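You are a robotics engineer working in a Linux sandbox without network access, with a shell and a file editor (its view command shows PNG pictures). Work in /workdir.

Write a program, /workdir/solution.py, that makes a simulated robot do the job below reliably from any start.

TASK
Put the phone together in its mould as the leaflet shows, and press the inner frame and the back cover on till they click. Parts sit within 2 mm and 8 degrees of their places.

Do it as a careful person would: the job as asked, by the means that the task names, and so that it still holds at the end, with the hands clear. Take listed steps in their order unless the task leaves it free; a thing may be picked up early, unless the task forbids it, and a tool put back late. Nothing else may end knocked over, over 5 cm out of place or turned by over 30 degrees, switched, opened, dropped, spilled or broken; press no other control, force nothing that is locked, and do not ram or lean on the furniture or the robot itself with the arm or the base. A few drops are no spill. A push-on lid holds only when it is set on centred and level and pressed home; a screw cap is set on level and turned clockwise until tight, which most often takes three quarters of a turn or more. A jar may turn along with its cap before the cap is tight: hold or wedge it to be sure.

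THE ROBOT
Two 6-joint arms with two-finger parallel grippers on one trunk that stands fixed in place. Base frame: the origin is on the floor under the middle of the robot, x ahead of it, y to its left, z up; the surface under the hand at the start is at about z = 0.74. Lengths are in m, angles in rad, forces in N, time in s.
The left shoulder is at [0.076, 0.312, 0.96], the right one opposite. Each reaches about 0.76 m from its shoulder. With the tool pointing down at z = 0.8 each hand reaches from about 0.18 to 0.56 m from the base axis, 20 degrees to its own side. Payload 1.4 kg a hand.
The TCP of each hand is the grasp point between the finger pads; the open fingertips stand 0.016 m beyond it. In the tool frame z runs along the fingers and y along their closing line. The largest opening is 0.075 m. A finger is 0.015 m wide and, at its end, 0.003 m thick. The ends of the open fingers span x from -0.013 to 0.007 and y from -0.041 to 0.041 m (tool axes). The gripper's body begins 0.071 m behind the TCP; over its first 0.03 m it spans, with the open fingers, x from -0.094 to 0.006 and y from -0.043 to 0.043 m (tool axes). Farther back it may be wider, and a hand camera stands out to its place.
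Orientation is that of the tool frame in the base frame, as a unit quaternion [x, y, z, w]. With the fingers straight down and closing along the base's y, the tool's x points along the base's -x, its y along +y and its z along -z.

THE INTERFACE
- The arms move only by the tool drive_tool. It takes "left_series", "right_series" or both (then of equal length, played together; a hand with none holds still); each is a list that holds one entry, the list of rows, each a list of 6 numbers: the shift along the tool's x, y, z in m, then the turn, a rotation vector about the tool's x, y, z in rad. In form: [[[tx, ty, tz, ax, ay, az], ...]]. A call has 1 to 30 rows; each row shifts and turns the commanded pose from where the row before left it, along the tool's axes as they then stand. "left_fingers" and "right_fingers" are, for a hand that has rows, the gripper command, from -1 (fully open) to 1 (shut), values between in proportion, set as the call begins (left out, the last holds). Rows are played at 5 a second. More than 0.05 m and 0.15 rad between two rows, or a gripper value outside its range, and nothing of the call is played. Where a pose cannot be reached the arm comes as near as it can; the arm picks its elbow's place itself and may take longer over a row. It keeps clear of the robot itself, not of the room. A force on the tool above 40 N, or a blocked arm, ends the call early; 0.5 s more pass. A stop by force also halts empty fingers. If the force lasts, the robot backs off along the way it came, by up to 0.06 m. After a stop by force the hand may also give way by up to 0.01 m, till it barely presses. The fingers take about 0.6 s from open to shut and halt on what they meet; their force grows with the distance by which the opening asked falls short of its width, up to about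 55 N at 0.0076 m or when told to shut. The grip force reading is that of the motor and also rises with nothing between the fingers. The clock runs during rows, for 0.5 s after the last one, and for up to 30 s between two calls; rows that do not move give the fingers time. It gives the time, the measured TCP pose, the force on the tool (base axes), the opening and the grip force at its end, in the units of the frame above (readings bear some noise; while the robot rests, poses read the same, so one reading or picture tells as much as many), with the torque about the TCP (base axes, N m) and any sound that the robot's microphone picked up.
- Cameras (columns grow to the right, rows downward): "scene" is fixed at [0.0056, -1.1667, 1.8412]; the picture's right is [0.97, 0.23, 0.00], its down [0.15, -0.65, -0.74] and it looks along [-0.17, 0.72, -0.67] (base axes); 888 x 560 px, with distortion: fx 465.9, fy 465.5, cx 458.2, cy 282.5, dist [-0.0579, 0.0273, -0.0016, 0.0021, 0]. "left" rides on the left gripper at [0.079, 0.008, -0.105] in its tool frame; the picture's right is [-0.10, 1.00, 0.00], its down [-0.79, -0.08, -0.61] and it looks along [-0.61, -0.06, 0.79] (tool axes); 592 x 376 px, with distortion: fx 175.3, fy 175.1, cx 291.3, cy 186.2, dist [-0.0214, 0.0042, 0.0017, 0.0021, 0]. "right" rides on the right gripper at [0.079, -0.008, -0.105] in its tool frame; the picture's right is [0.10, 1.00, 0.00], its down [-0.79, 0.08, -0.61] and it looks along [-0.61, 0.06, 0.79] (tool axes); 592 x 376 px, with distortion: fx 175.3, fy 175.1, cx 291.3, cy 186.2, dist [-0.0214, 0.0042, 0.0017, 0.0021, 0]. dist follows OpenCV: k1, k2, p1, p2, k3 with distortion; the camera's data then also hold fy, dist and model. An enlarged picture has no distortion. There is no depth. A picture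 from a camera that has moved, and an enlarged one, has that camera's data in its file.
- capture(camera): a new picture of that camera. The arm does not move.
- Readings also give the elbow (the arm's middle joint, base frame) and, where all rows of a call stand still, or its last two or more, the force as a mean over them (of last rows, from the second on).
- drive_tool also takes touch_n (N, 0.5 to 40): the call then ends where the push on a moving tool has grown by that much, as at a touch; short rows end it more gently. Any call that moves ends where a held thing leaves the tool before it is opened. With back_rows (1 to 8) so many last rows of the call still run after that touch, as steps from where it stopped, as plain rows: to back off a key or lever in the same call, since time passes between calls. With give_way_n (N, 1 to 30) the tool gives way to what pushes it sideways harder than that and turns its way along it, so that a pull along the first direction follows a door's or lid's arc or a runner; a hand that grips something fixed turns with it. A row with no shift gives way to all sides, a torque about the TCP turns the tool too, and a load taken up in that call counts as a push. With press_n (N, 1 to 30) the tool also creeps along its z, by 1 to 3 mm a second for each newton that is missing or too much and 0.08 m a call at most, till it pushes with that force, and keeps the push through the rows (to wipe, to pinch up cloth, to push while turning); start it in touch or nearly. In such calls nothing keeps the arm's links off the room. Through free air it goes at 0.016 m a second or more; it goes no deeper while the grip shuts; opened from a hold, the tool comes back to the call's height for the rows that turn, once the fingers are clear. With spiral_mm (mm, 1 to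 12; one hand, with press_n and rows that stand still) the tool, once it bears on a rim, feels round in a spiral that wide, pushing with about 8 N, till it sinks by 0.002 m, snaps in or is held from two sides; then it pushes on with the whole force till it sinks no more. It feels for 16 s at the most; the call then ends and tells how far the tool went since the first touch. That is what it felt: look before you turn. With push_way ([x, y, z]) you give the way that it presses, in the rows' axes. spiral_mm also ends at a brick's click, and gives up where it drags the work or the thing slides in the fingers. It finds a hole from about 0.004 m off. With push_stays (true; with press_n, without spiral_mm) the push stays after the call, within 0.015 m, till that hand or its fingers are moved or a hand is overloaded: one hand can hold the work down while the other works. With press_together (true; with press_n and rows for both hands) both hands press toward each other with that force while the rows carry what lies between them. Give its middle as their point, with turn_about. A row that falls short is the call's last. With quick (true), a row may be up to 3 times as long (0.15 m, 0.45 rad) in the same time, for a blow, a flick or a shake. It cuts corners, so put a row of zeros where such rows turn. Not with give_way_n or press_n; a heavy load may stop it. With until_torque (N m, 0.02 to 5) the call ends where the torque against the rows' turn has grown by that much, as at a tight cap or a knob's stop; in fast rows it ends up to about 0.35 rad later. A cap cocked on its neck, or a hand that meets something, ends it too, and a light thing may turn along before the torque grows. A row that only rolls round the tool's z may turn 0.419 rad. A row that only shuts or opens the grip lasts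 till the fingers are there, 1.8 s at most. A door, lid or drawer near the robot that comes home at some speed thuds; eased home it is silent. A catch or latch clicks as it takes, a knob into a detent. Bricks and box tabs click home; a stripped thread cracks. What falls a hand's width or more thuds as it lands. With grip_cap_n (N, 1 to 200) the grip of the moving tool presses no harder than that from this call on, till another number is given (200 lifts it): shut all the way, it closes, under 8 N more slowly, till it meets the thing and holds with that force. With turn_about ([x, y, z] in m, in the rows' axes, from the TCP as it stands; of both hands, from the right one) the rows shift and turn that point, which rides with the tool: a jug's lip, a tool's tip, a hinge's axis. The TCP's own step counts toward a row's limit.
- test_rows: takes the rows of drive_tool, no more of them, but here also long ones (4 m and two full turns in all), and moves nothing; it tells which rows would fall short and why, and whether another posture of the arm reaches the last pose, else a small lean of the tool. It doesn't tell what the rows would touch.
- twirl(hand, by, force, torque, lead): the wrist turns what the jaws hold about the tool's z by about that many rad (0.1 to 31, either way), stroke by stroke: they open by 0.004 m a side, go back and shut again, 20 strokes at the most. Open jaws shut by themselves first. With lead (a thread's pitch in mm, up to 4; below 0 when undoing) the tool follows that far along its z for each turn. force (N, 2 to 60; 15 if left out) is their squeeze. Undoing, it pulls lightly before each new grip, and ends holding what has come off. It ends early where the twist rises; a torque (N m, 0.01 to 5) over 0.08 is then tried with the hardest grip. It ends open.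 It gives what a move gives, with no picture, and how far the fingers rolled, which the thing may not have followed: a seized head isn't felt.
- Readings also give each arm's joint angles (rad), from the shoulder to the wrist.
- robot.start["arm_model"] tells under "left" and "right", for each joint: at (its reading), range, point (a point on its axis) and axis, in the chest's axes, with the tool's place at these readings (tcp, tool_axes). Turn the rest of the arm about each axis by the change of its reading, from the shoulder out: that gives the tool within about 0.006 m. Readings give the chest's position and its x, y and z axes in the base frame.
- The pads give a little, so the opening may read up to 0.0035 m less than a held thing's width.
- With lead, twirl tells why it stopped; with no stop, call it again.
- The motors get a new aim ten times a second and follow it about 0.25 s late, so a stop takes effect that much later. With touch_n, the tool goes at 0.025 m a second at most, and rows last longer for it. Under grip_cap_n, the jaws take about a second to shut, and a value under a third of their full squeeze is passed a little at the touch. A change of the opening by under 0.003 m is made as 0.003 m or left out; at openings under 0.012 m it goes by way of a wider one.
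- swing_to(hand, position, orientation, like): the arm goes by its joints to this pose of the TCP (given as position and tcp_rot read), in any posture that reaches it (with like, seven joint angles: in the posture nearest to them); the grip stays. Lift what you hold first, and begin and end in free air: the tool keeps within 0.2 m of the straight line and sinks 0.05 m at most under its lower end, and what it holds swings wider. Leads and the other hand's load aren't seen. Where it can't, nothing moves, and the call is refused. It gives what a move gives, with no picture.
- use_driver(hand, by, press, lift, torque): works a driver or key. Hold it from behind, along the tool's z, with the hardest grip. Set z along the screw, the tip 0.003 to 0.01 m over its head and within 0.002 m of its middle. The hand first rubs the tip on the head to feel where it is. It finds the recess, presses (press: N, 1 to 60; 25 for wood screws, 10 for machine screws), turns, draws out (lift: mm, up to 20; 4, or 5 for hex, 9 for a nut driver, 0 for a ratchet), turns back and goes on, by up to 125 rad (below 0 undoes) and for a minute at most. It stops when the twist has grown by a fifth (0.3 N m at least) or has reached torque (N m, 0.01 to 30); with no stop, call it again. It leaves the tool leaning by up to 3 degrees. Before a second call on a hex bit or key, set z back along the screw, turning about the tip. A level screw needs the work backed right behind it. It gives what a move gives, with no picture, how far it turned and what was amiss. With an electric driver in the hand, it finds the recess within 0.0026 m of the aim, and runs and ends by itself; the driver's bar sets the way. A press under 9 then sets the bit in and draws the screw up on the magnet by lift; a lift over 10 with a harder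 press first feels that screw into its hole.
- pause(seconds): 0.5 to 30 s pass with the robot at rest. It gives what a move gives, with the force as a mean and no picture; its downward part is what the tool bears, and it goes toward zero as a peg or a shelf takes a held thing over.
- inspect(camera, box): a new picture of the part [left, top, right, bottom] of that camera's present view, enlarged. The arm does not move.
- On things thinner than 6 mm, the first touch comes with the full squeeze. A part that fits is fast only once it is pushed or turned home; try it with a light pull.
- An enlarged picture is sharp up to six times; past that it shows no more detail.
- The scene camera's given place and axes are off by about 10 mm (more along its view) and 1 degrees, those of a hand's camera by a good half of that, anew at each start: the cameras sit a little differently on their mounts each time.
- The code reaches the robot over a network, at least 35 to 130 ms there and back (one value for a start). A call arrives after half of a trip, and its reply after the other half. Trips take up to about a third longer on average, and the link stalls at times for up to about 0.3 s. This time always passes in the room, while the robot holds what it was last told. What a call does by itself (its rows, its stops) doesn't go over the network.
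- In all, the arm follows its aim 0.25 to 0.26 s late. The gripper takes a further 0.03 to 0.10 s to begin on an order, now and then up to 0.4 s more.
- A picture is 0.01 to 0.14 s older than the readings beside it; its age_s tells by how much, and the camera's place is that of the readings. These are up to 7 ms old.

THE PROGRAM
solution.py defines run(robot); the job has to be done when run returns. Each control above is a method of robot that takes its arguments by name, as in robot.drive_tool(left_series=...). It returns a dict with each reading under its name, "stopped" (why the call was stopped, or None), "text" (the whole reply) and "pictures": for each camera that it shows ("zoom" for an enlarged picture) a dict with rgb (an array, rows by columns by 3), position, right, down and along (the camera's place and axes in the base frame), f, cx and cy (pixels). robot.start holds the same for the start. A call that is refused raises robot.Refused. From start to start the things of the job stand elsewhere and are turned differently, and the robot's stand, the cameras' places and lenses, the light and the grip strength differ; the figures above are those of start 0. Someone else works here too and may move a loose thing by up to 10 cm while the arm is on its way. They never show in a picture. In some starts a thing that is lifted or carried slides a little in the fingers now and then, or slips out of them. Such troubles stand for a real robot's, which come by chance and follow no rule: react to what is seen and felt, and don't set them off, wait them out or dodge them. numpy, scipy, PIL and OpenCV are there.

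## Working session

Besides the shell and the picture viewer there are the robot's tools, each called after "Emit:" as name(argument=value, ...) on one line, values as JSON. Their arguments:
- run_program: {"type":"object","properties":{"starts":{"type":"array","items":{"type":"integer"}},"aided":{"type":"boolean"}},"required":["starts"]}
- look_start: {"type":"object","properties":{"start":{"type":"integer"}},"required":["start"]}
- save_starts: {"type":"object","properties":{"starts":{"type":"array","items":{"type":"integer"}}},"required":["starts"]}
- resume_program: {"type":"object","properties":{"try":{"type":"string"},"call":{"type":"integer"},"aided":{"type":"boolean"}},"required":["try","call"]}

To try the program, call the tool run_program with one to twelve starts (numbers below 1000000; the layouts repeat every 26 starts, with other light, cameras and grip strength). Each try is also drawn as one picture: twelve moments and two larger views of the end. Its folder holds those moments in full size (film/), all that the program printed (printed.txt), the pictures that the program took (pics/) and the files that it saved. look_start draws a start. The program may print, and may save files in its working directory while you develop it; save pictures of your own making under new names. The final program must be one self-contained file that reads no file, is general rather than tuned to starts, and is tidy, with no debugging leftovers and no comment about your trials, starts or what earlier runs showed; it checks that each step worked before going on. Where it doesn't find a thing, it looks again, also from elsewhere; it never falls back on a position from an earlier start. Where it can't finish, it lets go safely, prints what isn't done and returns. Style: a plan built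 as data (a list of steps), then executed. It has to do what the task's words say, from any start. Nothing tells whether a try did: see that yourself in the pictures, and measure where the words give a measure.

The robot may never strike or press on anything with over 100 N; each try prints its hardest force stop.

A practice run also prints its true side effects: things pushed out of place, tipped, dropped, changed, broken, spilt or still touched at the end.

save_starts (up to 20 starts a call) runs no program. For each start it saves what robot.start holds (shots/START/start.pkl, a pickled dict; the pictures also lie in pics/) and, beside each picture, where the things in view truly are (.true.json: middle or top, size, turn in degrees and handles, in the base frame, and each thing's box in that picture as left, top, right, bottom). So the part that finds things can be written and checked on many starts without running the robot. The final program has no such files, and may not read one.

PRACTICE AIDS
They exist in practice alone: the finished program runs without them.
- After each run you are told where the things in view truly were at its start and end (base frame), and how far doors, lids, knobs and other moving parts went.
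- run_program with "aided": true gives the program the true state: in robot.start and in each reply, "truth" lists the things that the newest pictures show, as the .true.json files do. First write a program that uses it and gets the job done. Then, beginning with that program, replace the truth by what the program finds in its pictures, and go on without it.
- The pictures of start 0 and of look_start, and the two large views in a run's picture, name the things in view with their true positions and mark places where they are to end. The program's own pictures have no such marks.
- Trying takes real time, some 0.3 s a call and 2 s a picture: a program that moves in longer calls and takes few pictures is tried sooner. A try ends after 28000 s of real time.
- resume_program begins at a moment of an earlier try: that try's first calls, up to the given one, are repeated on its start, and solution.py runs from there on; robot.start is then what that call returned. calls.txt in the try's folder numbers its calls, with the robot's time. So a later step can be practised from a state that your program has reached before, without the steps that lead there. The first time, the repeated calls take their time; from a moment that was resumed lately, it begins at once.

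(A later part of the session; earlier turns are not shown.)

```bash
cd /workdir; cat src/60_job.py
```

```text
# ---------------------------------------------------------------- handling the parts

@dataclass
class Grip:
    """In a part's frame: spot, level between the fingertips with y across the jaws, and the tool's pose there."""
    spot: np.ndarray
    tool: np.ndarray
    width: float
    depth: float
    cost: float
    arm: Arm = None


def leaning(pitch, roll=0.0, width=0.0):
    """A tool pose over the origin that leans forward and aside, with the higher fingertip level with it."""
    return (pose((8 * np.sin(pitch), 0, FRONT * np.sin(pitch) - width / 2 * abs(np.sin(roll))), (roll, 0, 0))
            @ pose(turn=(0, -pitch, 0)) @ pose((0, 0, TIP)) @ DOWN)


def lean_cost(degrees):
    return 0.06 * degrees + 0.004 * degrees ** 2


def grips(part):
    """All ways of taking a part, each with how awkward it is."""
    for (rank, (x, y, *size, low, top)), quarter in itertools.product(enumerate(part.holds), range(4)):
        length, width = size[quarter % 2], size[1 - quarter % 2]
        if width > WIDEST - 4.5 or rank and quarter % 2 == 0:
            continue
        for pitch, roll in itertools.product(range(0, 37, 3), (0, -2, 2, -4, 4) if width > 50 else (0,)):
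            lean = leaning(pitch * DEG, roll * DEG, width)
            for share in np.linspace(-0.4, 0.4, 9):
                spot = flat(x, y, low, quarter * np.pi / 2) @ pose((share * length, 0, 0))
                cost = lean_cost(pitch) + 0.5 * abs(roll) + 6 * abs(share) + (width > 69) + 4 * rank
                yield Grip(spot, spot @ lean, width, top - low, cost)


class Hands(Bench):
    """Carries out the steps. Each goes on from wherever an earlier attempt at it has left things."""
    SPARE = 4.0    # the least by which the fingers open wider than a part that they go for

    # -- choosing a grip

    def lying(self, part):
        """The pose of a loose part, without a tilt that is too slight to be sure of."""
        T = self.poses[part]
        return levelled(T, T[2, 3]) if lies_flat(part, T) else T

    def lift_at_part(self, part, grip, spare, solids):
        points = finger_points(grip.width, min(grip.width + spare, WIDEST))
        return lift_over(carry(self.lying(part) @ grip.tool, points), solids, 0.5, 0.35)

    def lift_at(self, T, tool, width, spare, solids):
        """How far above a pose the fingers can open round a part. tool: their pose in the part's frame."""
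        points = finger_points(width, min(width + spare, WIDEST))
        return lift_over(carry(T @ tool, points), solids, 0.6, 0.6)

    def choose_grip(self, part, goal):
        """The least awkward way to take a part and bring it to a pose."""
        options, solids = [], self.obstacles(part)
        for grip in grips(part):
            lift = self.lift_at_part(part, grip, self.SPARE, solids)
            if grip.depth - lift > 0.7:
                grip.spot, grip.tool = raised(grip.spot, lift), raised(grip.tool, lift)
                grip.cost += 4 * lift + max(self.lift_at(goal, grip.tool, grip.width, 2.5, solids), part.hover)
                options.append(grip)
        best = Grip(None, None, 0, 0, np.inf)
        for grip, arm in itertools.product(sorted(options, key=lambda grip: grip.cost), self.arms):
            cost = grip.cost + 0.3 * (arm is not self.active)
            for T, weight in ((self.lying(part), 0.6), (goal, 1)):
                if cost + 2 < best.cost:
                    cost += weight * arm.strain(raised(T @ grip.tool, 12))
                else:
                    cost = np.inf
            if cost < best.cost:
                best = replace(grip, cost=cost, arm=arm)
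        if not best.arm:
            self.loose.remove(part)
            raise Trouble(f"there is no way to take the {part.name}")
        return best

    # -- taking and putting

    def home_in(self, aim, points, tolerance, look):
        """Hops till a look bears out that points lie within tolerance of where they belong. aim() gives
        the pose that is wanted for their frame, and how that frame rides with the tool."""
        arm = self.active

        def miss():
            goal, riding = aim()
            return (np.abs(carry(inv(goal) @ arm.tool @ riding, points) - points) / tolerance).max()

        def wanted(height):
            goal, riding = aim()
            return raised(goal, height) @ inv(riding)
        arm.go(wanted(8), step=7)
        arm.take_aim()
        arm.hop(wanted(4))
        look()
        for count in range(48):
            arm.hop(wanted(0))
            limit = 1 + count / 70
            if miss() < limit or count % 10 == 9:
                look()
                if miss() < 1.25 * limit:
                    return
        raise Trouble("the hand did not come to rest where it should")

    def pick(self, part, goal):
        grip, solids = self.choose_grip(part, goal), self.obstacles(part)
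        arm, tips = self.use(grip.arm), inv(grip.tool) @ grip.spot
        self.travel(at_transit(self.lying(part) @ grip.tool))
        spare = next((s for s in (20, 14, 10, 7) if self.lift_at_part(part, grip, s + 3, solids) < 0.1), self.SPARE)
        arm.fingers(min(grip.width + spare, WIDEST))
        self.look(target=part, reach=5)
        self.home_in(lambda: (self.lying(part) @ grip.spot, tips), area(-3, 3, -grip.width / 2, grip.width / 2, 0, 2),
                     (1.1 + grip.width / 50, 0.8 + grip.width / 100, 0.5), lambda: self.look(target=part))
        T, before = self.lying(part), arm.tip
        self.loose.remove(part)
        self.stands.setdefault(part, T)
        arm.grip((6,) if part.small else (6, 25))
        if abs(arm.opening + 1 - grip.width) > 1.5:
            raise Trouble(f"the fingers did not shut on the {part.name}")
        self.suppose_gripped(part, T, grip, arm.tip - before)
        sight = self.look(target=part)
        too_high = (inv(self.poses[part] @ grip.spot) @ arm.tool @ tips)[2, 3]
        if not part.small and not -2 < too_high < grip.depth - 0.45:
            raise Trouble(f"the fingers have a poor hold on the {part.name}")
        self.held, self.taken_at, self.grip, self.in_hand = part, T, grip, inv(arm.tool) @ self.poses[part]
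        self.held_view = self.view_of_held(sight).T

    def suppose_gripped(self, part, T, grip, move):
        """Where a part is once the jaws have shut. They centre it and may flick it up and tilt it, but they hardly
        shift it along their pads. It may or may not have gone along with a move that the hand made meanwhile."""
        span = min(part.size[:2])
        rise, tilt = min(8 / span, 0.7), min(1 / span, 0.08) if lies_flat(part, T) else 0.08
        axes = np.kron(np.eye(2), grip.spot[:3, :3])
        doubt = axes @ covariance([0.25, 1, 1.7 * rise, tilt, tilt, 0.03 if part.symmetry else 0]) @ axes.T
        along, middle = np.r_[move @ T[:3, :3] / 2, 0, 0, 0], np.eye(6)
        middle[0, 4], middle[1, 3] = -part.size[2] / 2, part.size[2] / 2
        self.belief.put(part, pose(move / 2 + (0, 0, rise)) @ T, middle @ doubt @ middle.T + np.outer(along, along))

    def view_of_held(self, sight):
        """How the held part seems to have slid and turned about the fingertips."""
        tips = pose((0, 0, TIP))
        model, T = self.held.marks.moved(inv(tips) @ self.in_hand), self.active.tool @ tips
        found = sight.seek(model, T, [1.2, 0.05, 1.2, 0.002, 0.03, 0.002], 0.8)
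        return replace(found, T=inv(T) @ found.T)

    def see_held(self):
        """Takes bearings, and keeps track of the part in the fingers."""
        tips = pose((0, 0, TIP))
        sight = self.look(carry(self.active.tool @ self.in_hand, self.held.box(4)))
        found = self.view_of_held(sight)
        if found.share < 0.45 or not self.holding():
            raise Trouble(f"the {self.held.name} has slipped")
        change = found.T @ inv(self.held_view)
        doubt = 2 * found.doubt + covariance([0.1, 0.1, 0.1, 0.005, 0.005, 0.005])
        if twist(change) @ np.linalg.solve(doubt, twist(change)) > 16:
            self.in_hand = tips @ change @ inv(tips) @ self.in_hand
            self.held_view = self.view_of_held(sight).T

    def holding(self):
        return abs(self.active.opening + 1 - self.grip.width) < 2

    def righted(self):
        """The held part's pose in the tool's frame. A small one counts as untilted, as it rights itself when let go."""
        tilt = twist(self.grip.tool @ self.in_hand)[3:] * (1, 1, 0)
        return self.in_hand @ about(np.eye(4), (0, 0, self.held.size[2] / 2), -tilt.clip(-0.15, 0.15) * self.held.small)

    def set_down(self, target, hover, tolerance):
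        """Lets the held part go as low over the pose target() as the fingers allow, but no lower than hover."""
        part, width = self.held, self.grip.width
        self.travel(at_transit(target() @ inv(self.righted())))
        self.see_held()

        def lift(spare=2.5):
            return max(self.lift_at(target(), inv(self.righted()), width, spare, self.obstacles(part)), hover)
        self.home_in(lambda: (raised(target(), lift() + 0.3), self.righted()), part.box()[:4], tolerance, self.see_held)
        self.let_go(next((spare for spare in (8, 5) if lift(spare + 2) <= lift()), 2))

    def place(self, part):
        self.set_down(lambda: self.seat(part), part.hover, (0.8, 0.8, 1.3) if part.proud else (0.45, 0.45, 1.0))
        self.fitted.add(part)

    def let_go(self, spare):
        self.poses[self.held], self.held = self.active.tool @ self.in_hand, None
        self.active.fingers(min(np.ceil(self.grip.width + spare), WIDEST))

    def put_down(self, T):
        self.set_down(lambda: T, 0.7, (1, 1, 1.2))
        self.rise(self.active, TRANSIT)

    # -- seeing parts home

    def offset(self, part):
        """Measures a part in the mould: its pose relative to its seat."""
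        self.suppose(part, raised(self.seat(part), part.proud), 1, 1,
                     min(2 / min(part.size[:2]), 0.15), min(1 / max(part.size), 0.06))
        T = self.examine(part, 3)
        return inv(self.seat(part)) @ T

    def bear_on(self, part, point, opening, forces, least_pitch):
        """Sets the fingertips on a point in the frame of a part's seat, and pushes with forces given in that frame."""
        options, guides = [], placed(GUIDES, self.mould)
        for arm, quarter, pitch in itertools.product(self.arms, range(0, 4, 2 if opening else 1), range(least_pitch, 34, 3)):
            tool = flat(*point, quarter * np.pi / 2) @ pose((FRONT - 8 * np.sin(pitch * DEG), 0, 0)) @ leaning(pitch * DEG)
            T = self.seat(part) @ tool
            cost = lean_cost(pitch) + arm.strain(raised(T, 12)) + 0.3 * (arm is not self.active)
            options.append((cost + 5 * lift_over(carry(T, finger_points(opening, opening)), guides, 0.8, 0.5), arm, tool))
        _, arm, tool = min(options, key=lambda option: option[0])
        self.use(arm)
        self.travel(at_transit(self.seat(part) @ tool))
        arm.fingers(opening)
        self.look()
        touch = inv(tool) @ pose(point)
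        self.home_in(lambda: (self.seat(part) @ pose(np.add(point, (0, 0, 1.5))), touch),
                     area(0, 0, -opening / 2, opening / 2, 0, 2), (1, 0.8, 1.5), self.look)
        arm.go(raised(self.seat(part) @ tool, -1), step=1.5, free=False)
        arm.push(carry(self.seat(part), point), np.array(forces) @ self.mould[:3, :3].T)
        self.rise(arm, TRANSIT)

    def coax(self, part, offset):
        """With the shut fingers on its top, slides a part that rests on something toward its seat."""
        way = unit(part.shy - offset[:2, 3])
        self.bear_on(part, carry(offset, part.top), 0, [(0, 0, -5), (*(4.5 * way), -6), (0, 0, -7), (0, 0, 1)], 9)

    def secure(self, part):
        """Makes sure that a part that was let go over its place lies in it."""
        for attempt in range(3):
            offset, corners = self.offset(part), part.box()[:4]
            moved = carry(offset, corners) - corners - (0, 0, part.proud)
            aside, above = np.abs(moved[:, :2]).max(), moved[:, 2].max()
            limits = np.array((1.5, 0.7 + 0.25 * self.setbacks) if part.proud else (1.1, 1.1)) * (1 + 0.12 * attempt)
            if ((aside, above) < limits).all():
                return
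            if aside > 5 or attempt == 2:
                break
            self.coax(part, offset)
        self.fitted.remove(part)
        self.loose.add(part)
        raise (Setback if part is FRAME else Trouble)(f"the {part.name} does not lie in its place")

    def latched(self, lid):
        return sum(arm.clicks for arm in self.arms) > LIDS.index(lid)

    # -- the steps

    def lay(self, part):
        self.find_mould()
        if part not in self.known_parts() and part is not self.held:
            self.find(part)
            if np.abs(carry(inv(self.seat(part)) @ self.poses[part], part.box()) - part.box()).max() < 4:
                self.loose.remove(part)
                self.fitted.add(part)
        if part in self.loose:
            self.pick(part, self.seat(part))
        if part is self.held:
            self.place(part)
        self.secure(part)

    def check(self, *parts):
        """Looks once more at parts that lie in the mould, and sees to those that no longer seem to be in place."""
        self.find_mould()
        points = np.concatenate([carry(self.seat(part), part.box(3)) for part in parts])
        self.travel(self.viewpoint(self.use(self.nearest_arm(points.mean(0))), points.mean(0), 45))
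        self.active.fingers(WIDEST)
        sight = self.look(points)
        for part in parts:
            found = sight.seek(part.marks, self.seat(part), [0.8, 0.8, 0.05, 0.005, 0.005, 0.02 if part.symmetry else 1e-4], 0.8)
            if part not in self.fitted or found.share < 0.55 or np.abs((found.T - self.seat(part))[:2, 3]).max() > 1.2:
                self.lay(part)

    def nudge(self, part, way):
        """Slides a part within the play of its pocket."""
        self.find_mould()
        way = unit(np.array(way))
        for attempt in range(3):
            offset = self.offset(part)
            if offset[:2, 3] @ way > 0.4 - 0.15 * attempt:
                return
            self.bear_on(part, carry(offset, part.top), 0, [(0, 0, -4), (*(4.5 * way), -5), (*(2 * way), 5)], 9)
        self.secure(part)

    def press(self, lid, opening):
        """Presses the frame or the cover on in its middle, with the fingers so far apart."""
        self.find_mould()
        for attempt in range(3):
            if attempt or lid not in self.fitted:
                self.lay(lid)
            self.bear_on(lid, (0, 0, lid.size[2] + lid.proud), opening, [(0, 0, -force) for force in (16, 24, 30, 34, 0)], 0)
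            if self.latched(lid):
                return
            if lid is COVER and not self.latched(FRAME):
                break
        raise Setback(f"the {lid.name} does not hold")

    def take_off(self, lid):
        """Takes the frame or the cover out of the mould, if it lies there."""
        self.find_mould()
        for part in self.fitted.intersection(LIDS):
            if not self.latched(part):
                self.suppose(part, raised(self.seat(part), part.proud), 1, 0.5, 0.01, 0.01)
                self.fitted.remove(part)
                self.loose.add(part)
        if lid not in self.loose and lid is not self.held:
            self.find(lid)
        if lid in self.loose and self.over_mould(self.poses[lid][:3, 3]):
            self.pick(lid, self.stands[lid])
        if lid is self.held:
            self.put_down(self.stands[lid])
            self.find(lid)

    def finish(self):
        self.park()
        if not self.latched(COVER):
            raise Setback("the phone has come open again")

    def recover(self, attempt):
        """Gets the active hand clear after trouble. It keeps a part that is still in its grip, but not for long."""
        arm = self.active
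        if not arm or not arm.sighted:
            return
        if self.held and not self.holding():
            self.let_go(self.SPARE)
        if not self.held and arm.tip[2] < TRANSIT - 3 and arm.opening > 3:
            arm.fingers(min(arm.opening + 4, WIDEST))
        self.rise(arm, TRANSIT)
        if self.held and attempt % 3 == 2:
            self.put_down(self.taken_at)


# ---------------------------------------------------------------- the job

@dataclass
class Step:
    text: str
    action: object
    arguments: tuple = ()
    unless: Part = FRAME    # the step is left out once this has latched


FILLING = [
    Step("find the mould and the parts", Hands.take_stock),
    *[Step(f"lay the {part.name} in", Hands.lay, (part,)) for part in INNER_PARTS],
]
CLOSING = [
    Step("check the parts at the camera end", Hands.check, tuple(part for part in INNER_PARTS if part.place[0] > 0)),
    Step("check the other parts", Hands.check, tuple(part for part in INNER_PARTS if part.place[0] < 0)),
    Step("nudge the loudspeaker clear of the frame's corner", Hands.nudge, (LOUDSPEAKER, (1, 1))),
    Step("lay the inner frame on", Hands.lay, (FRAME,)),
    Step("press the inner frame on", Hands.press, (FRAME, 63.5)),
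    Step("lay the back cover on", Hands.lay, (COVER,), COVER),
    Step("press the back cover on", Hands.press, (COVER, 0), COVER),
    Step("take the hands away", Hands.finish, (), None),
]
REOPENING = [Step(f"take the {lid.name} off again", Hands.take_off, (lid,), lid) for lid in (COVER, FRAME)]
ATTEMPTS, SETBACKS = 9, 4


def trouble_with(robot, action, *arguments):
    """Does something, and returns what went wrong with it, if anything."""
    try:
        action(*arguments)
    except (Trouble, robot.Refused, np.linalg.LinAlgError) as trouble:
        print("Trouble:", trouble)
        return trouble
    return None


def execute(robot, hands, plan):
    """Works through a plan, and returns the steps that could not be done."""
    attempt = 0
    while plan and attempt < ATTEMPTS:
        step = plan[0]
        needed = not (step.unless and hands.latched(step.unless))
        trouble = trouble_with(robot, step.action, hands, *step.arguments) if needed else None
        if trouble is None:
            plan, attempt = plan[1:], 0
        elif isinstance(trouble, Setback) and hands.setbacks < SETBACKS:
            plan, attempt = REOPENING + CLOSING, 0
            hands.setbacks += 1
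        else:
            trouble_with(robot, hands.recover, attempt)
            attempt += 1
    return plan


def run(robot):
    hands = Hands(robot)
    for arm in hands.arms:
        hands.active = arm
        trouble_with(robot, hands.park)
    left = execute(robot, hands, FILLING + CLOSING)
    if hands.held and trouble_with(robot, hands.put_down, hands.taken_at) and hands.held:
        trouble_with(robot, hands.let_go, 8)
    trouble_with(robot, hands.park)
    print("Not done: " + "; ".join(step.text for step in left) if left else "The phone is put together.")
```

```bash
cd /workdir; cat src/00_head.py src/10_edges.py
```

```text
"""Puts the phone together in its mould, in the order of the leaflet.

The arms' readings are too coarse for pockets with 0.3 mm of play, so every pose that matters is
measured by fitting edge models of the mould, the parts and the fingers to hand camera pictures.
Lengths are in mm and angles in rad. The work frame has x along the mat and z up; its origin is
over the mat's middle, level with the top of the mould's plate.
"""
import functools
import itertools
from dataclasses import dataclass, replace

import cv2
import numpy as np
from scipy.ndimage import gaussian_filter1d
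from scipy.spatial import ConvexHull
from scipy.spatial.transform import Rotation

DEG = np.pi / 180
DICE = np.random.default_rng(0)


# ---------------------------------------------------------------- poses as 4 x 4 matrices

def pose(shift=(0, 0, 0), turn=(0, 0, 0)):
    T = np.eye(4)
    T[:3, :3] = cv2.Rodrigues(np.array(turn, float))[0]
    T[:3, 3] = shift
    return T


def flat(x, y, z, yaw=0.0):
    return pose((x, y, z), (0, 0, yaw))


def from_axes(axes, origin):
    u, _, vt = np.linalg.svd(np.array(axes, float).T)
    T = np.eye(4)
    T[:3, :3], T[:3, 3] = u @ vt, origin
    return T


def inv(T):
    S = np.eye(4)
    S[:3, :3] = T[:3, :3].T
    S[:3, 3] = -T[:3, :3].T @ T[:3, 3]
    return S


def carry(T, points):
    return np.asarray(points, float) @ T[:3, :3].T + T[:3, 3]


def twist(T):
    """The shift and the rotation vector of a pose."""
    return np.r_[T[:3, 3], Rotation.from_matrix(T[:3, :3]).as_rotvec()]


def yaw_of(T):
    return np.arctan2(T[1, 0], T[0, 0])


def wrap(angle, period=2 * np.pi):
    return (angle + period / 2) % period - period / 2


def unit(v):
    return v / np.maximum(np.linalg.norm(v, axis=-1, keepdims=True), 1e-9)


def about(T, point, turn):
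    """The pose T, turned by a rotation vector about a point."""
    return pose(point) @ pose(turn=turn) @ pose(-np.asarray(point, float)) @ T


# ---------------------------------------------------------------- edge models

# How the colour changes on leaving a shape, as weights of red, green and blue.
# ANY takes any change, and STROKE is the middle of a thin white line.
DARK, BRIGHT, WARM, COOL, RED, GREEN, ANY, STROKE = range(8)
CUES = np.array([[1, 1, 1], [-1, -1, -1], [-1.8, 0, 1.5], [1.8, 0, -1.5], [-1.5, 1.5, 1], [1, -2, 1.5], [0, 0, 0],
                 [3, 2, 0]], np.float32) / 3


@dataclass
class Edges:
    """Samples along outlines. Each has three corners of its cross-section, of which the
    outermost as seen from the camera makes the edge."""
    corners: np.ndarray
    normals: np.ndarray
    tangents: np.ndarray
    cues: np.ndarray

    def __add__(self, other):
        return Edges(*(np.concatenate(pair) for pair in zip(vars(self).values(), vars(other).values())))

    def __getitem__(self, keep):
        return Edges(*(column[keep] for column in vars(self).values()))

    @property
    def radius(self):
        return np.linalg.norm(self.corners[:, 0, :2], axis=1).max()

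    def thinned(self, count):
        return self[np.unique(np.linspace(0, len(self.cues) - 1, count).astype(int))]

    def moved(self, T):
        return Edges(carry(T, self.corners), self.normals @ T[:3, :3].T, self.tangents @ T[:3, :3].T, self.cues)

    def seen_from(self, eye):
        outward = np.einsum("nkc,nc->nk", unit(self.corners - eye), self.normals)
        return self.corners[np.arange(len(outward)), outward.argmax(1)]


def edges(points, normals, section, cue):
    """section: (outward offset, height) of the corners of the outline's cross-section."""
    section = np.array((list(section) * 3)[:3], float)
    normals = np.c_[normals, np.zeros(len(normals))]
    corners = np.c_[points, np.zeros(len(points))][:, None] + normals[:, None] * section[None, :, :1]
    corners[..., 2] = section[:, 1]
    return Edges(corners, normals, np.cross(normals, (0, 0, 1)), np.full(len(points), cue))


def line(a, b, normal, section, cue, step=1.5):
    count = max(2, int(np.hypot(b[0] - a[0], b[1] - a[1]) / step) + 1)
    return edges(np.linspace(a, b, count), np.tile(normal, (count, 1)), section, cue)


def rect(x, y, w, h, section, cue, trim=0.8, step=1.5, sides="NSEW", hole=False):
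    found = []
    for side in sides:
        n = np.array({"N": (0, 1), "S": (0, -1), "E": (1, 0), "W": (-1, 0)}[side], float)
        middle = np.array([x, y]) + n * (w / 2, h / 2)
        half = np.abs(n[::-1]) * (w / 2 - trim, h / 2 - trim)
        found.append(line(middle - half, middle + half, -n if hole else n, section, cue, step))
    return join(found)


def patch(x0, x1, y0, y1, section, cue, trim=0.8, step=1.2, sides="NSEW"):
    return rect((x0 + x1) / 2, (y0 + y1) / 2, x1 - x0, y1 - y0, section, cue, trim, step, sides)


def disc(x, y, diameter, section, cue, count=20):
    a = np.arange(count) * 2 * np.pi / count
    normals = np.c_[np.cos(a), np.sin(a)]
    return edges((x, y) + normals * diameter / 2, normals, section, cue)


def ridge(a, b, normal, count):
    """A dark edge in space from a to b, without its very ends."""
    points = np.linspace(a, b, count + 2)[1:-1]
    tangent = unit(np.subtract(b, a))
    normal = unit(normal - tangent * (tangent @ normal))
    return Edges(np.stack([points] * 3, 1), np.tile(normal, (count, 1)), np.tile(tangent, (count, 1)),
                 np.full(count, DARK))


def join(items):
    items = list(items)
    return sum(items[1:], items[0])


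def area(x0, x1, y0, y1, z, count=4):
    return np.array([(x, y, z) for x in np.linspace(x0, x1, count) for y in np.linspace(y0, y1, count)])


def ring(w, h, z, count=5):
    points = area(-w / 2, w / 2, -h / 2, h / 2, z, count)
    return points[np.isclose(np.abs(points[:, :2]), (w / 2, h / 2)).any(1)]


def block(x, y, w, h, z0, z1):
    """A box as half-spaces: rows (n, d) with n . p + d <= 0 inside."""
    return np.array([[1, 0, 0, -x - w / 2], [-1, 0, 0, x - w / 2], [0, 1, 0, -y - h / 2],
                     [0, -1, 0, y - h / 2], [0, 0, 1, -z1], [0, 0, -1, z0]], float)


def hull(points):
    return np.unique(ConvexHull(points).equations.round(6), axis=0)


def placed(solids, T):
    back = inv(T)
    return [solid @ back for solid in solids]


def lift_over(points, blocks, beside, above):
    """How far the points have to rise to clear upright blocks by these margins."""
    blocks = np.array(blocks)
    outside = blocks[..., :3] @ points.T + blocks[..., 3:]
    return np.where(outside[:, :4].max(1) < beside, above - outside[:, 4], 0).max()


def hidden(points, eye, solids, margin=0.3):
    """Which points have one of the convex solids between them and the eye."""
    rays = eye - points
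    blocked = np.zeros(len(points), bool)
    for solid in solids:
        height = points @ solid[:, :3].T + solid[:, 3] - margin
        rate = rays @ solid[:, :3].T
        t = -height / np.where(np.abs(rate) < 1e-9, 1e-9, rate)
        enter = np.where(rate < 0, t, 0).max(1).clip(0)
        leave = np.where(rate >= 0, t, 1).min(1)
        blocked |= enter < leave
    return blocked


# ---------------------------------------------------------------- fitting models to pictures

def likeness(rgb, colour):
    """From 0 to 1, how well pixels go with a colour, allowing for shade and colour cast."""
    total, due = rgb.sum(-1) + 40, sum(colour) + 40
    tint = ((rgb + 13) / total[..., None] - (np.array(colour) + 13) / due) / 0.13
    return np.exp(-0.5 * ((tint ** 2).sum(-1) + (np.log(total / due) / 0.7) ** 2)).astype(np.float32)


class Picture:
    """A picture without distortion; points are given in the camera's frame."""

    def __init__(self, data):
        self.f, self.centre = data["f"], np.array([data["cx"], data["cy"]])
        self.rgb = np.asarray(data["rgb"], np.float32)
        self.size = np.array(self.rgb.shape[1::-1])

    def project(self, points):
        return self.centre + self.f * points[..., :2] / np.maximum(points[..., 2:], 1e-3)

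    def shows(self, points, border=0.0):
        uv = self.project(points)
        return (points[..., 2] > 20) & (uv >= border).all(-1) & (uv <= self.size - 1 - border).all(-1)

    def sample(self, uv, blur=0.0):
        rgb = cv2.GaussianBlur(self.rgb, (0, 0), blur) if blur else self.rgb
        flat_uv = uv.reshape(len(uv), -1, 2).astype(np.float32)
        colours = cv2.remap(rgb, flat_uv, None, cv2.INTER_LINEAR, borderMode=cv2.BORDER_REPLICATE)
        return colours.reshape(uv.shape[:-1] + (3,))


class Probe:
    """The colour steps across a model's edges in one picture, within reach (mm) of where they are due."""
    STEP = 0.5

    def __init__(self, picture, points, model, T, reach):
        seen = carry(T, points)
        uv = picture.project(seen)
        along = unit(picture.project(carry(T, points + 0.1 * model.tangents)) - uv)
        across = along[:, ::-1] * (1, -1)
        outward = picture.project(carry(T, points + 0.1 * model.normals)) - uv
        across *= np.sign((outward * across).sum(1, keepdims=True))
        self.scale, self.endwise = picture.f / seen[:, 2], np.abs(model.normals[:, 0]) > 0.7
        towards = (np.c_[across, -(across * seen[:, :2]).sum(1) / seen[:, 2]] * self.scale[:, None]) @ T[:3, :3]
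        # How far (px) each sample moves across its edge with a shift or turn of the model in its own frame.
        self.slopes = np.c_[towards, np.cross(points, towards)]
        self.reach = np.maximum(reach * self.scale, 1.5)
        count = int(np.ceil((min(self.reach.max(), 120) + 3) / self.STEP))
        self.offsets = np.arange(-count, count + 1) * self.STEP
        spots = uv[:, None] + self.offsets[:, None] * across[:, None]
        colours = sum(picture.sample(spots + k * along[:, None]) for k in (-2, -1, 0, 1, 2)) / 5
        change = gaussian_filter1d(colours, 1.3, axis=1, order=1, mode="nearest") / self.STEP
        self.rise = np.where(model.cues[:, None] == ANY, np.sqrt((change ** 2).mean(2)),
                             np.einsum("nkc,nc->nk", change, CUES[model.cues]))
        strokes = model.cues == STROKE
        self.rise[strokes] = -gaussian_filter1d(self.rise[strokes], 1.3, axis=1, order=1, mode="nearest") / self.STEP
        self.contrast = self.rise / (gaussian_filter1d(colours.mean(2), 4, axis=1, mode="nearest") + 15)
        self.contrast[((spots < 1) | (spots > picture.size - 2)).any(2)] = 0

    def matches(self):
        """For each sample the offset (px) of the best step, and whether there is a clear one."""
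        rows = np.arange(len(self.scale))
        peak = np.zeros_like(self.rise, bool)
        peak[:, 1:-1] = (self.rise[:, 1:-1] > self.rise[:, :-2]) & (self.rise[:, 1:-1] >= self.rise[:, 2:])
        away = np.abs(self.offsets) / self.reach[:, None]
        worth = np.where(peak & (away <= 1), np.minimum(self.contrast, 0.25) * (1 - 0.5 * away), 0)
        best = worth.argmax(1).clip(1, len(self.offsets) - 2)
        before, at, after = (self.rise[rows, best + k] for k in (-1, 0, 1))
        fine = np.clip((before - after) / np.minimum(2 * (before - 2 * at + after), -1e-6), -0.5, 0.5)
        return self.offsets[best] + fine * self.STEP, (worth[rows, best] > 0.02) & (at > 1.5)

    def support(self, moves):
        """For each of a cloud of small moves of the model (rows of twists), how well its samples then lie on steps."""
        shifts = moves @ self.slopes.T / self.STEP
        width = 2 * int(np.median(shifts.std(0)) / 5 + 1) + 1
        worth = np.minimum(self.contrast / 0.08, 1).clip(0).astype(np.float32)
        worth = cv2.blur(cv2.dilate(worth, np.ones((1, width), np.uint8)), (width, 1))
        worth -= worth.mean(1, keepdims=True)
        columns = np.rint(shifts + len(self.offsets) // 2).astype(int).clip(0, len(self.offsets) - 1)
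        return worth[np.arange(len(self.scale)), columns].sum(1)


@dataclass
class Fit:
    """A pose, the share and the count of edge samples that bear it out, and its covariance."""
    T: np.ndarray
    share: float = 0.0
    count: int = 0
    doubt: np.ndarray = None


def covariance(doubt):
    return np.diag(np.square(doubt)) if np.ndim(doubt) == 1 else doubt


def narrowing(reach, least=0.45):
    """The reaches for a fit that begins with this one."""
    return [*np.geomspace(max(reach, 0.8), least, int(np.log(max(reach, 0.8) / least) / 0.45) + 2), least]


@dataclass
class Sight:
    """Pictures from one place. T takes the frame in which models are posed to the camera's frame;
    solids, in the camera's frame, may hide them."""
    pictures: list
    T: np.ndarray
    solids: list

    @property
    def eye(self):
        return inv(self.T)[:3, 3]

    def probes(self, model, T, reach):
        T = self.T @ T
        points = model.seen_from(inv(T)[:3, 3])
        free = ~hidden(carry(T, points), np.zeros(3), self.solids)
        made = []
        for picture in sorted(self.pictures, key=lambda p: -p.f):
            inside = free & picture.shows(carry(T, points), 4)
            if inside.any():
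                made.append(Probe(picture, points[inside], model[inside], T, reach))
                free &= ~inside
        return made

    def search(self, model, T, doubt):
        """Tries poses within the doubt of T at random, and closes in on one in which many of the model's edges are met."""
        doubt, move = 1.5 * covariance(doubt), np.zeros(6)
        spread = np.sqrt(np.diag(doubt))
        found = self.probes(model.thinned(250), T, 3 * (spread[:3].max() + spread[3:].max() * model.radius))
        for count in (4000, 2000, 1200, 800, 800) if found else ():
            moves = DICE.multivariate_normal(move, doubt, count, check_valid="ignore")
            best = moves[np.argsort(sum(p.support(moves) for p in found))[-30:]]
            move, doubt = best[-8:].mean(0), 1.3 * np.cov(best.T)
        return T @ pose(move[:3], move[3:])

    def seek(self, model, T, doubt, reach, grain=0.1, shift=0.0):
        """The best of a few fits that begin with a search, which goes farther than the doubt by a shift in the model's plane."""
        wider = covariance(doubt) + covariance([shift, shift, 0, 0, 0, 0])
        return max((self.fit(model, self.search(model, T, wider), doubt, narrowing(reach), T, grain) for _ in range(5)),
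                   key=lambda found: found.count)

    def fit(self, model, T, doubt, reaches=(1.2, 0.7, 0.4), prior=None, grain=0.1):
        """Refines the pose T of a model. doubt: how far it may lie from the prior pose (T if none is given),
        along and about the model's axes. grain (mm): how little a single sample is to be trusted."""
        prior, doubt = T if prior is None else prior, covariance(doubt)
        stiffness = np.linalg.inv(doubt)
        for reach in reaches:
            found = self.probes(model, T, reach)
            if not found:
                return Fit(prior, doubt=doubt)
            offsets, clear = (np.concatenate(x) for x in zip(*(p.matches() for p in found)))
            slopes = np.concatenate([p.slopes for p in found])
            scale = np.concatenate([p.scale for p in found])
            noise = np.hypot(0.3, grain * scale)
            strayed, move = twist(inv(prior) @ T), np.zeros(6)
            for width in (reach, reach / 2, reach / 3, reach / 4, reach / 4):
                miss = (offsets - slopes @ move) / np.maximum(width * scale, 0.5)
                weights = clear / (1 + miss ** 2) ** 2 / noise ** 2 / 4
                normal = slopes.T @ (slopes * weights[:, None]) + stiffness
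                move = np.linalg.solve(normal, slopes.T @ (weights * offsets) - stiffness @ strayed)
            T = T @ pose(move[:3], move[3:])
        met = clear & (np.abs(offsets - slopes @ move) < np.maximum(0.2 * scale, 0.7))
        # A model that lies off along one of its axes still meets all its edges that run that way.
        endwise = np.concatenate([p.endwise for p in found])
        poorer = min((met[kind].sum() + 5) / (kind.sum() + 5) for kind in (endwise, ~endwise))
        return Fit(T, min(met.mean(), 1.25 * poorer), int(met.sum()), np.linalg.inv(normal))

    def top_view(self, middle, half, z, scale):
        """A square of the plane at height z as seen from above, and where in it something is seen."""
        steps = np.arange(-half, half + 1) / scale
        x, y = np.meshgrid(middle[0] + steps, middle[1] + steps)
        points = carry(self.T, np.dstack([x, y, np.full_like(x, z)]))
        view, seen = np.zeros(x.shape + (3,), np.float32), np.zeros(x.shape, bool)
        for picture in sorted(self.pictures, key=lambda p: p.f):
            inside = picture.shows(points, 1)
            if inside.any():
                blur = max(0.4 * picture.f / np.median(points[inside, 2]) / scale, 0.3)
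                view[inside] = picture.sample(picture.project(points), blur)[inside]
                seen |= inside
        coarse = points[::4, ::4]
        blocked = hidden(coarse.reshape(-1, 3), np.zeros(3), self.solids, 1.5).reshape(coarse.shape[:2])
        seen &= ~np.kron(blocked, np.ones((4, 4), bool))[:len(x), :len(x)]
        return view, cv2.erode(seen.astype(np.uint8), np.ones((5, 5), np.uint8))

    def locate(self, model, paint, middle, reach, z, yaws, scale):
        """The few level poses at height z, within reach of middle, in which a model's edges and its paint (pairs of
        a colour and points) are best met, the best first. scale (px/mm) sets how nearly they have to be met."""
        model, eye = model.thinned(70), self.eye
        level = z + model.corners[..., 2].mean()
        inner, margin = int(reach * scale), int((model.radius + 8) * scale) + 1
        view, seen = self.top_view(middle, inner + margin, level, scale)
        size = 2 * inner + 1
        light = cv2.GaussianBlur(view.mean(2), (0, 0), 2.5) + 15
        slope = [cv2.Sobel(view, -1, *d) * (seen / light / 8)[..., None] for d in ((1, 0), (0, 1))]
        painted = [likeness(view, colour) * seen / len(points) / len(paint) for colour, points in paint]

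        @functools.lru_cache(None)
        def steps(cue, way):
            c, s = np.cos(way * np.pi / 12), np.sin(way * np.pi / 12)
            across, along = c * slope[0] + s * slope[1], c * slope[1] - s * slope[0]
            if cue == ANY:
                step = np.sqrt((across ** 2).mean(2)) - np.sqrt((along ** 2).mean(2))
            else:
                step = across @ CUES[cue] - np.abs(along @ CUES[cue])
            met = cv2.dilate((step / (step.clip(0) + 0.04)).clip(0).astype(np.float32), np.ones((2, 2), np.uint8))
            return (met - 0.5 * cv2.blur(met, (13, 13))) / len(model.cues)

        def window(layer, point):
            ray = point - eye
            spot = (eye + ray * (level - eye[2]) / ray[2])[:2] - middle
            u, v = np.rint(spot * scale + margin + 0.25).astype(int).clip(0, 2 * margin)
            return layer[v:v + size, u:u + size]

        scores = []
        for yaw in yaws:
            T = flat(*middle, z, yaw)
            posed = model.moved(T)
            ways = np.rint(np.arctan2(posed.normals[:, 1], posed.normals[:, 0]) * 12 / np.pi).astype(int) % 24
            scores.append(sum(window(steps(*kind), p) for p, *kind in zip(posed.seen_from(eye), posed.cues, ways))
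                          + sum(window(layer, p) for layer, (_, ps) in zip(painted, paint) for p in carry(T, ps)))
        best, turns, found = np.max(scores, 0).astype(np.float32) / 2, np.argmax(scores, 0), []
        for _ in range(3):
            _, top, _, (u, v) = cv2.minMaxLoc(best)
            found.append(Fit(flat(*(middle + (np.array([u, v]) - inner) / scale), z, yaws[turns[v, u]]), top))
            cv2.circle(best, (u, v), int(model.radius * scale / 2) + 2, 0, -1)
        return found
```

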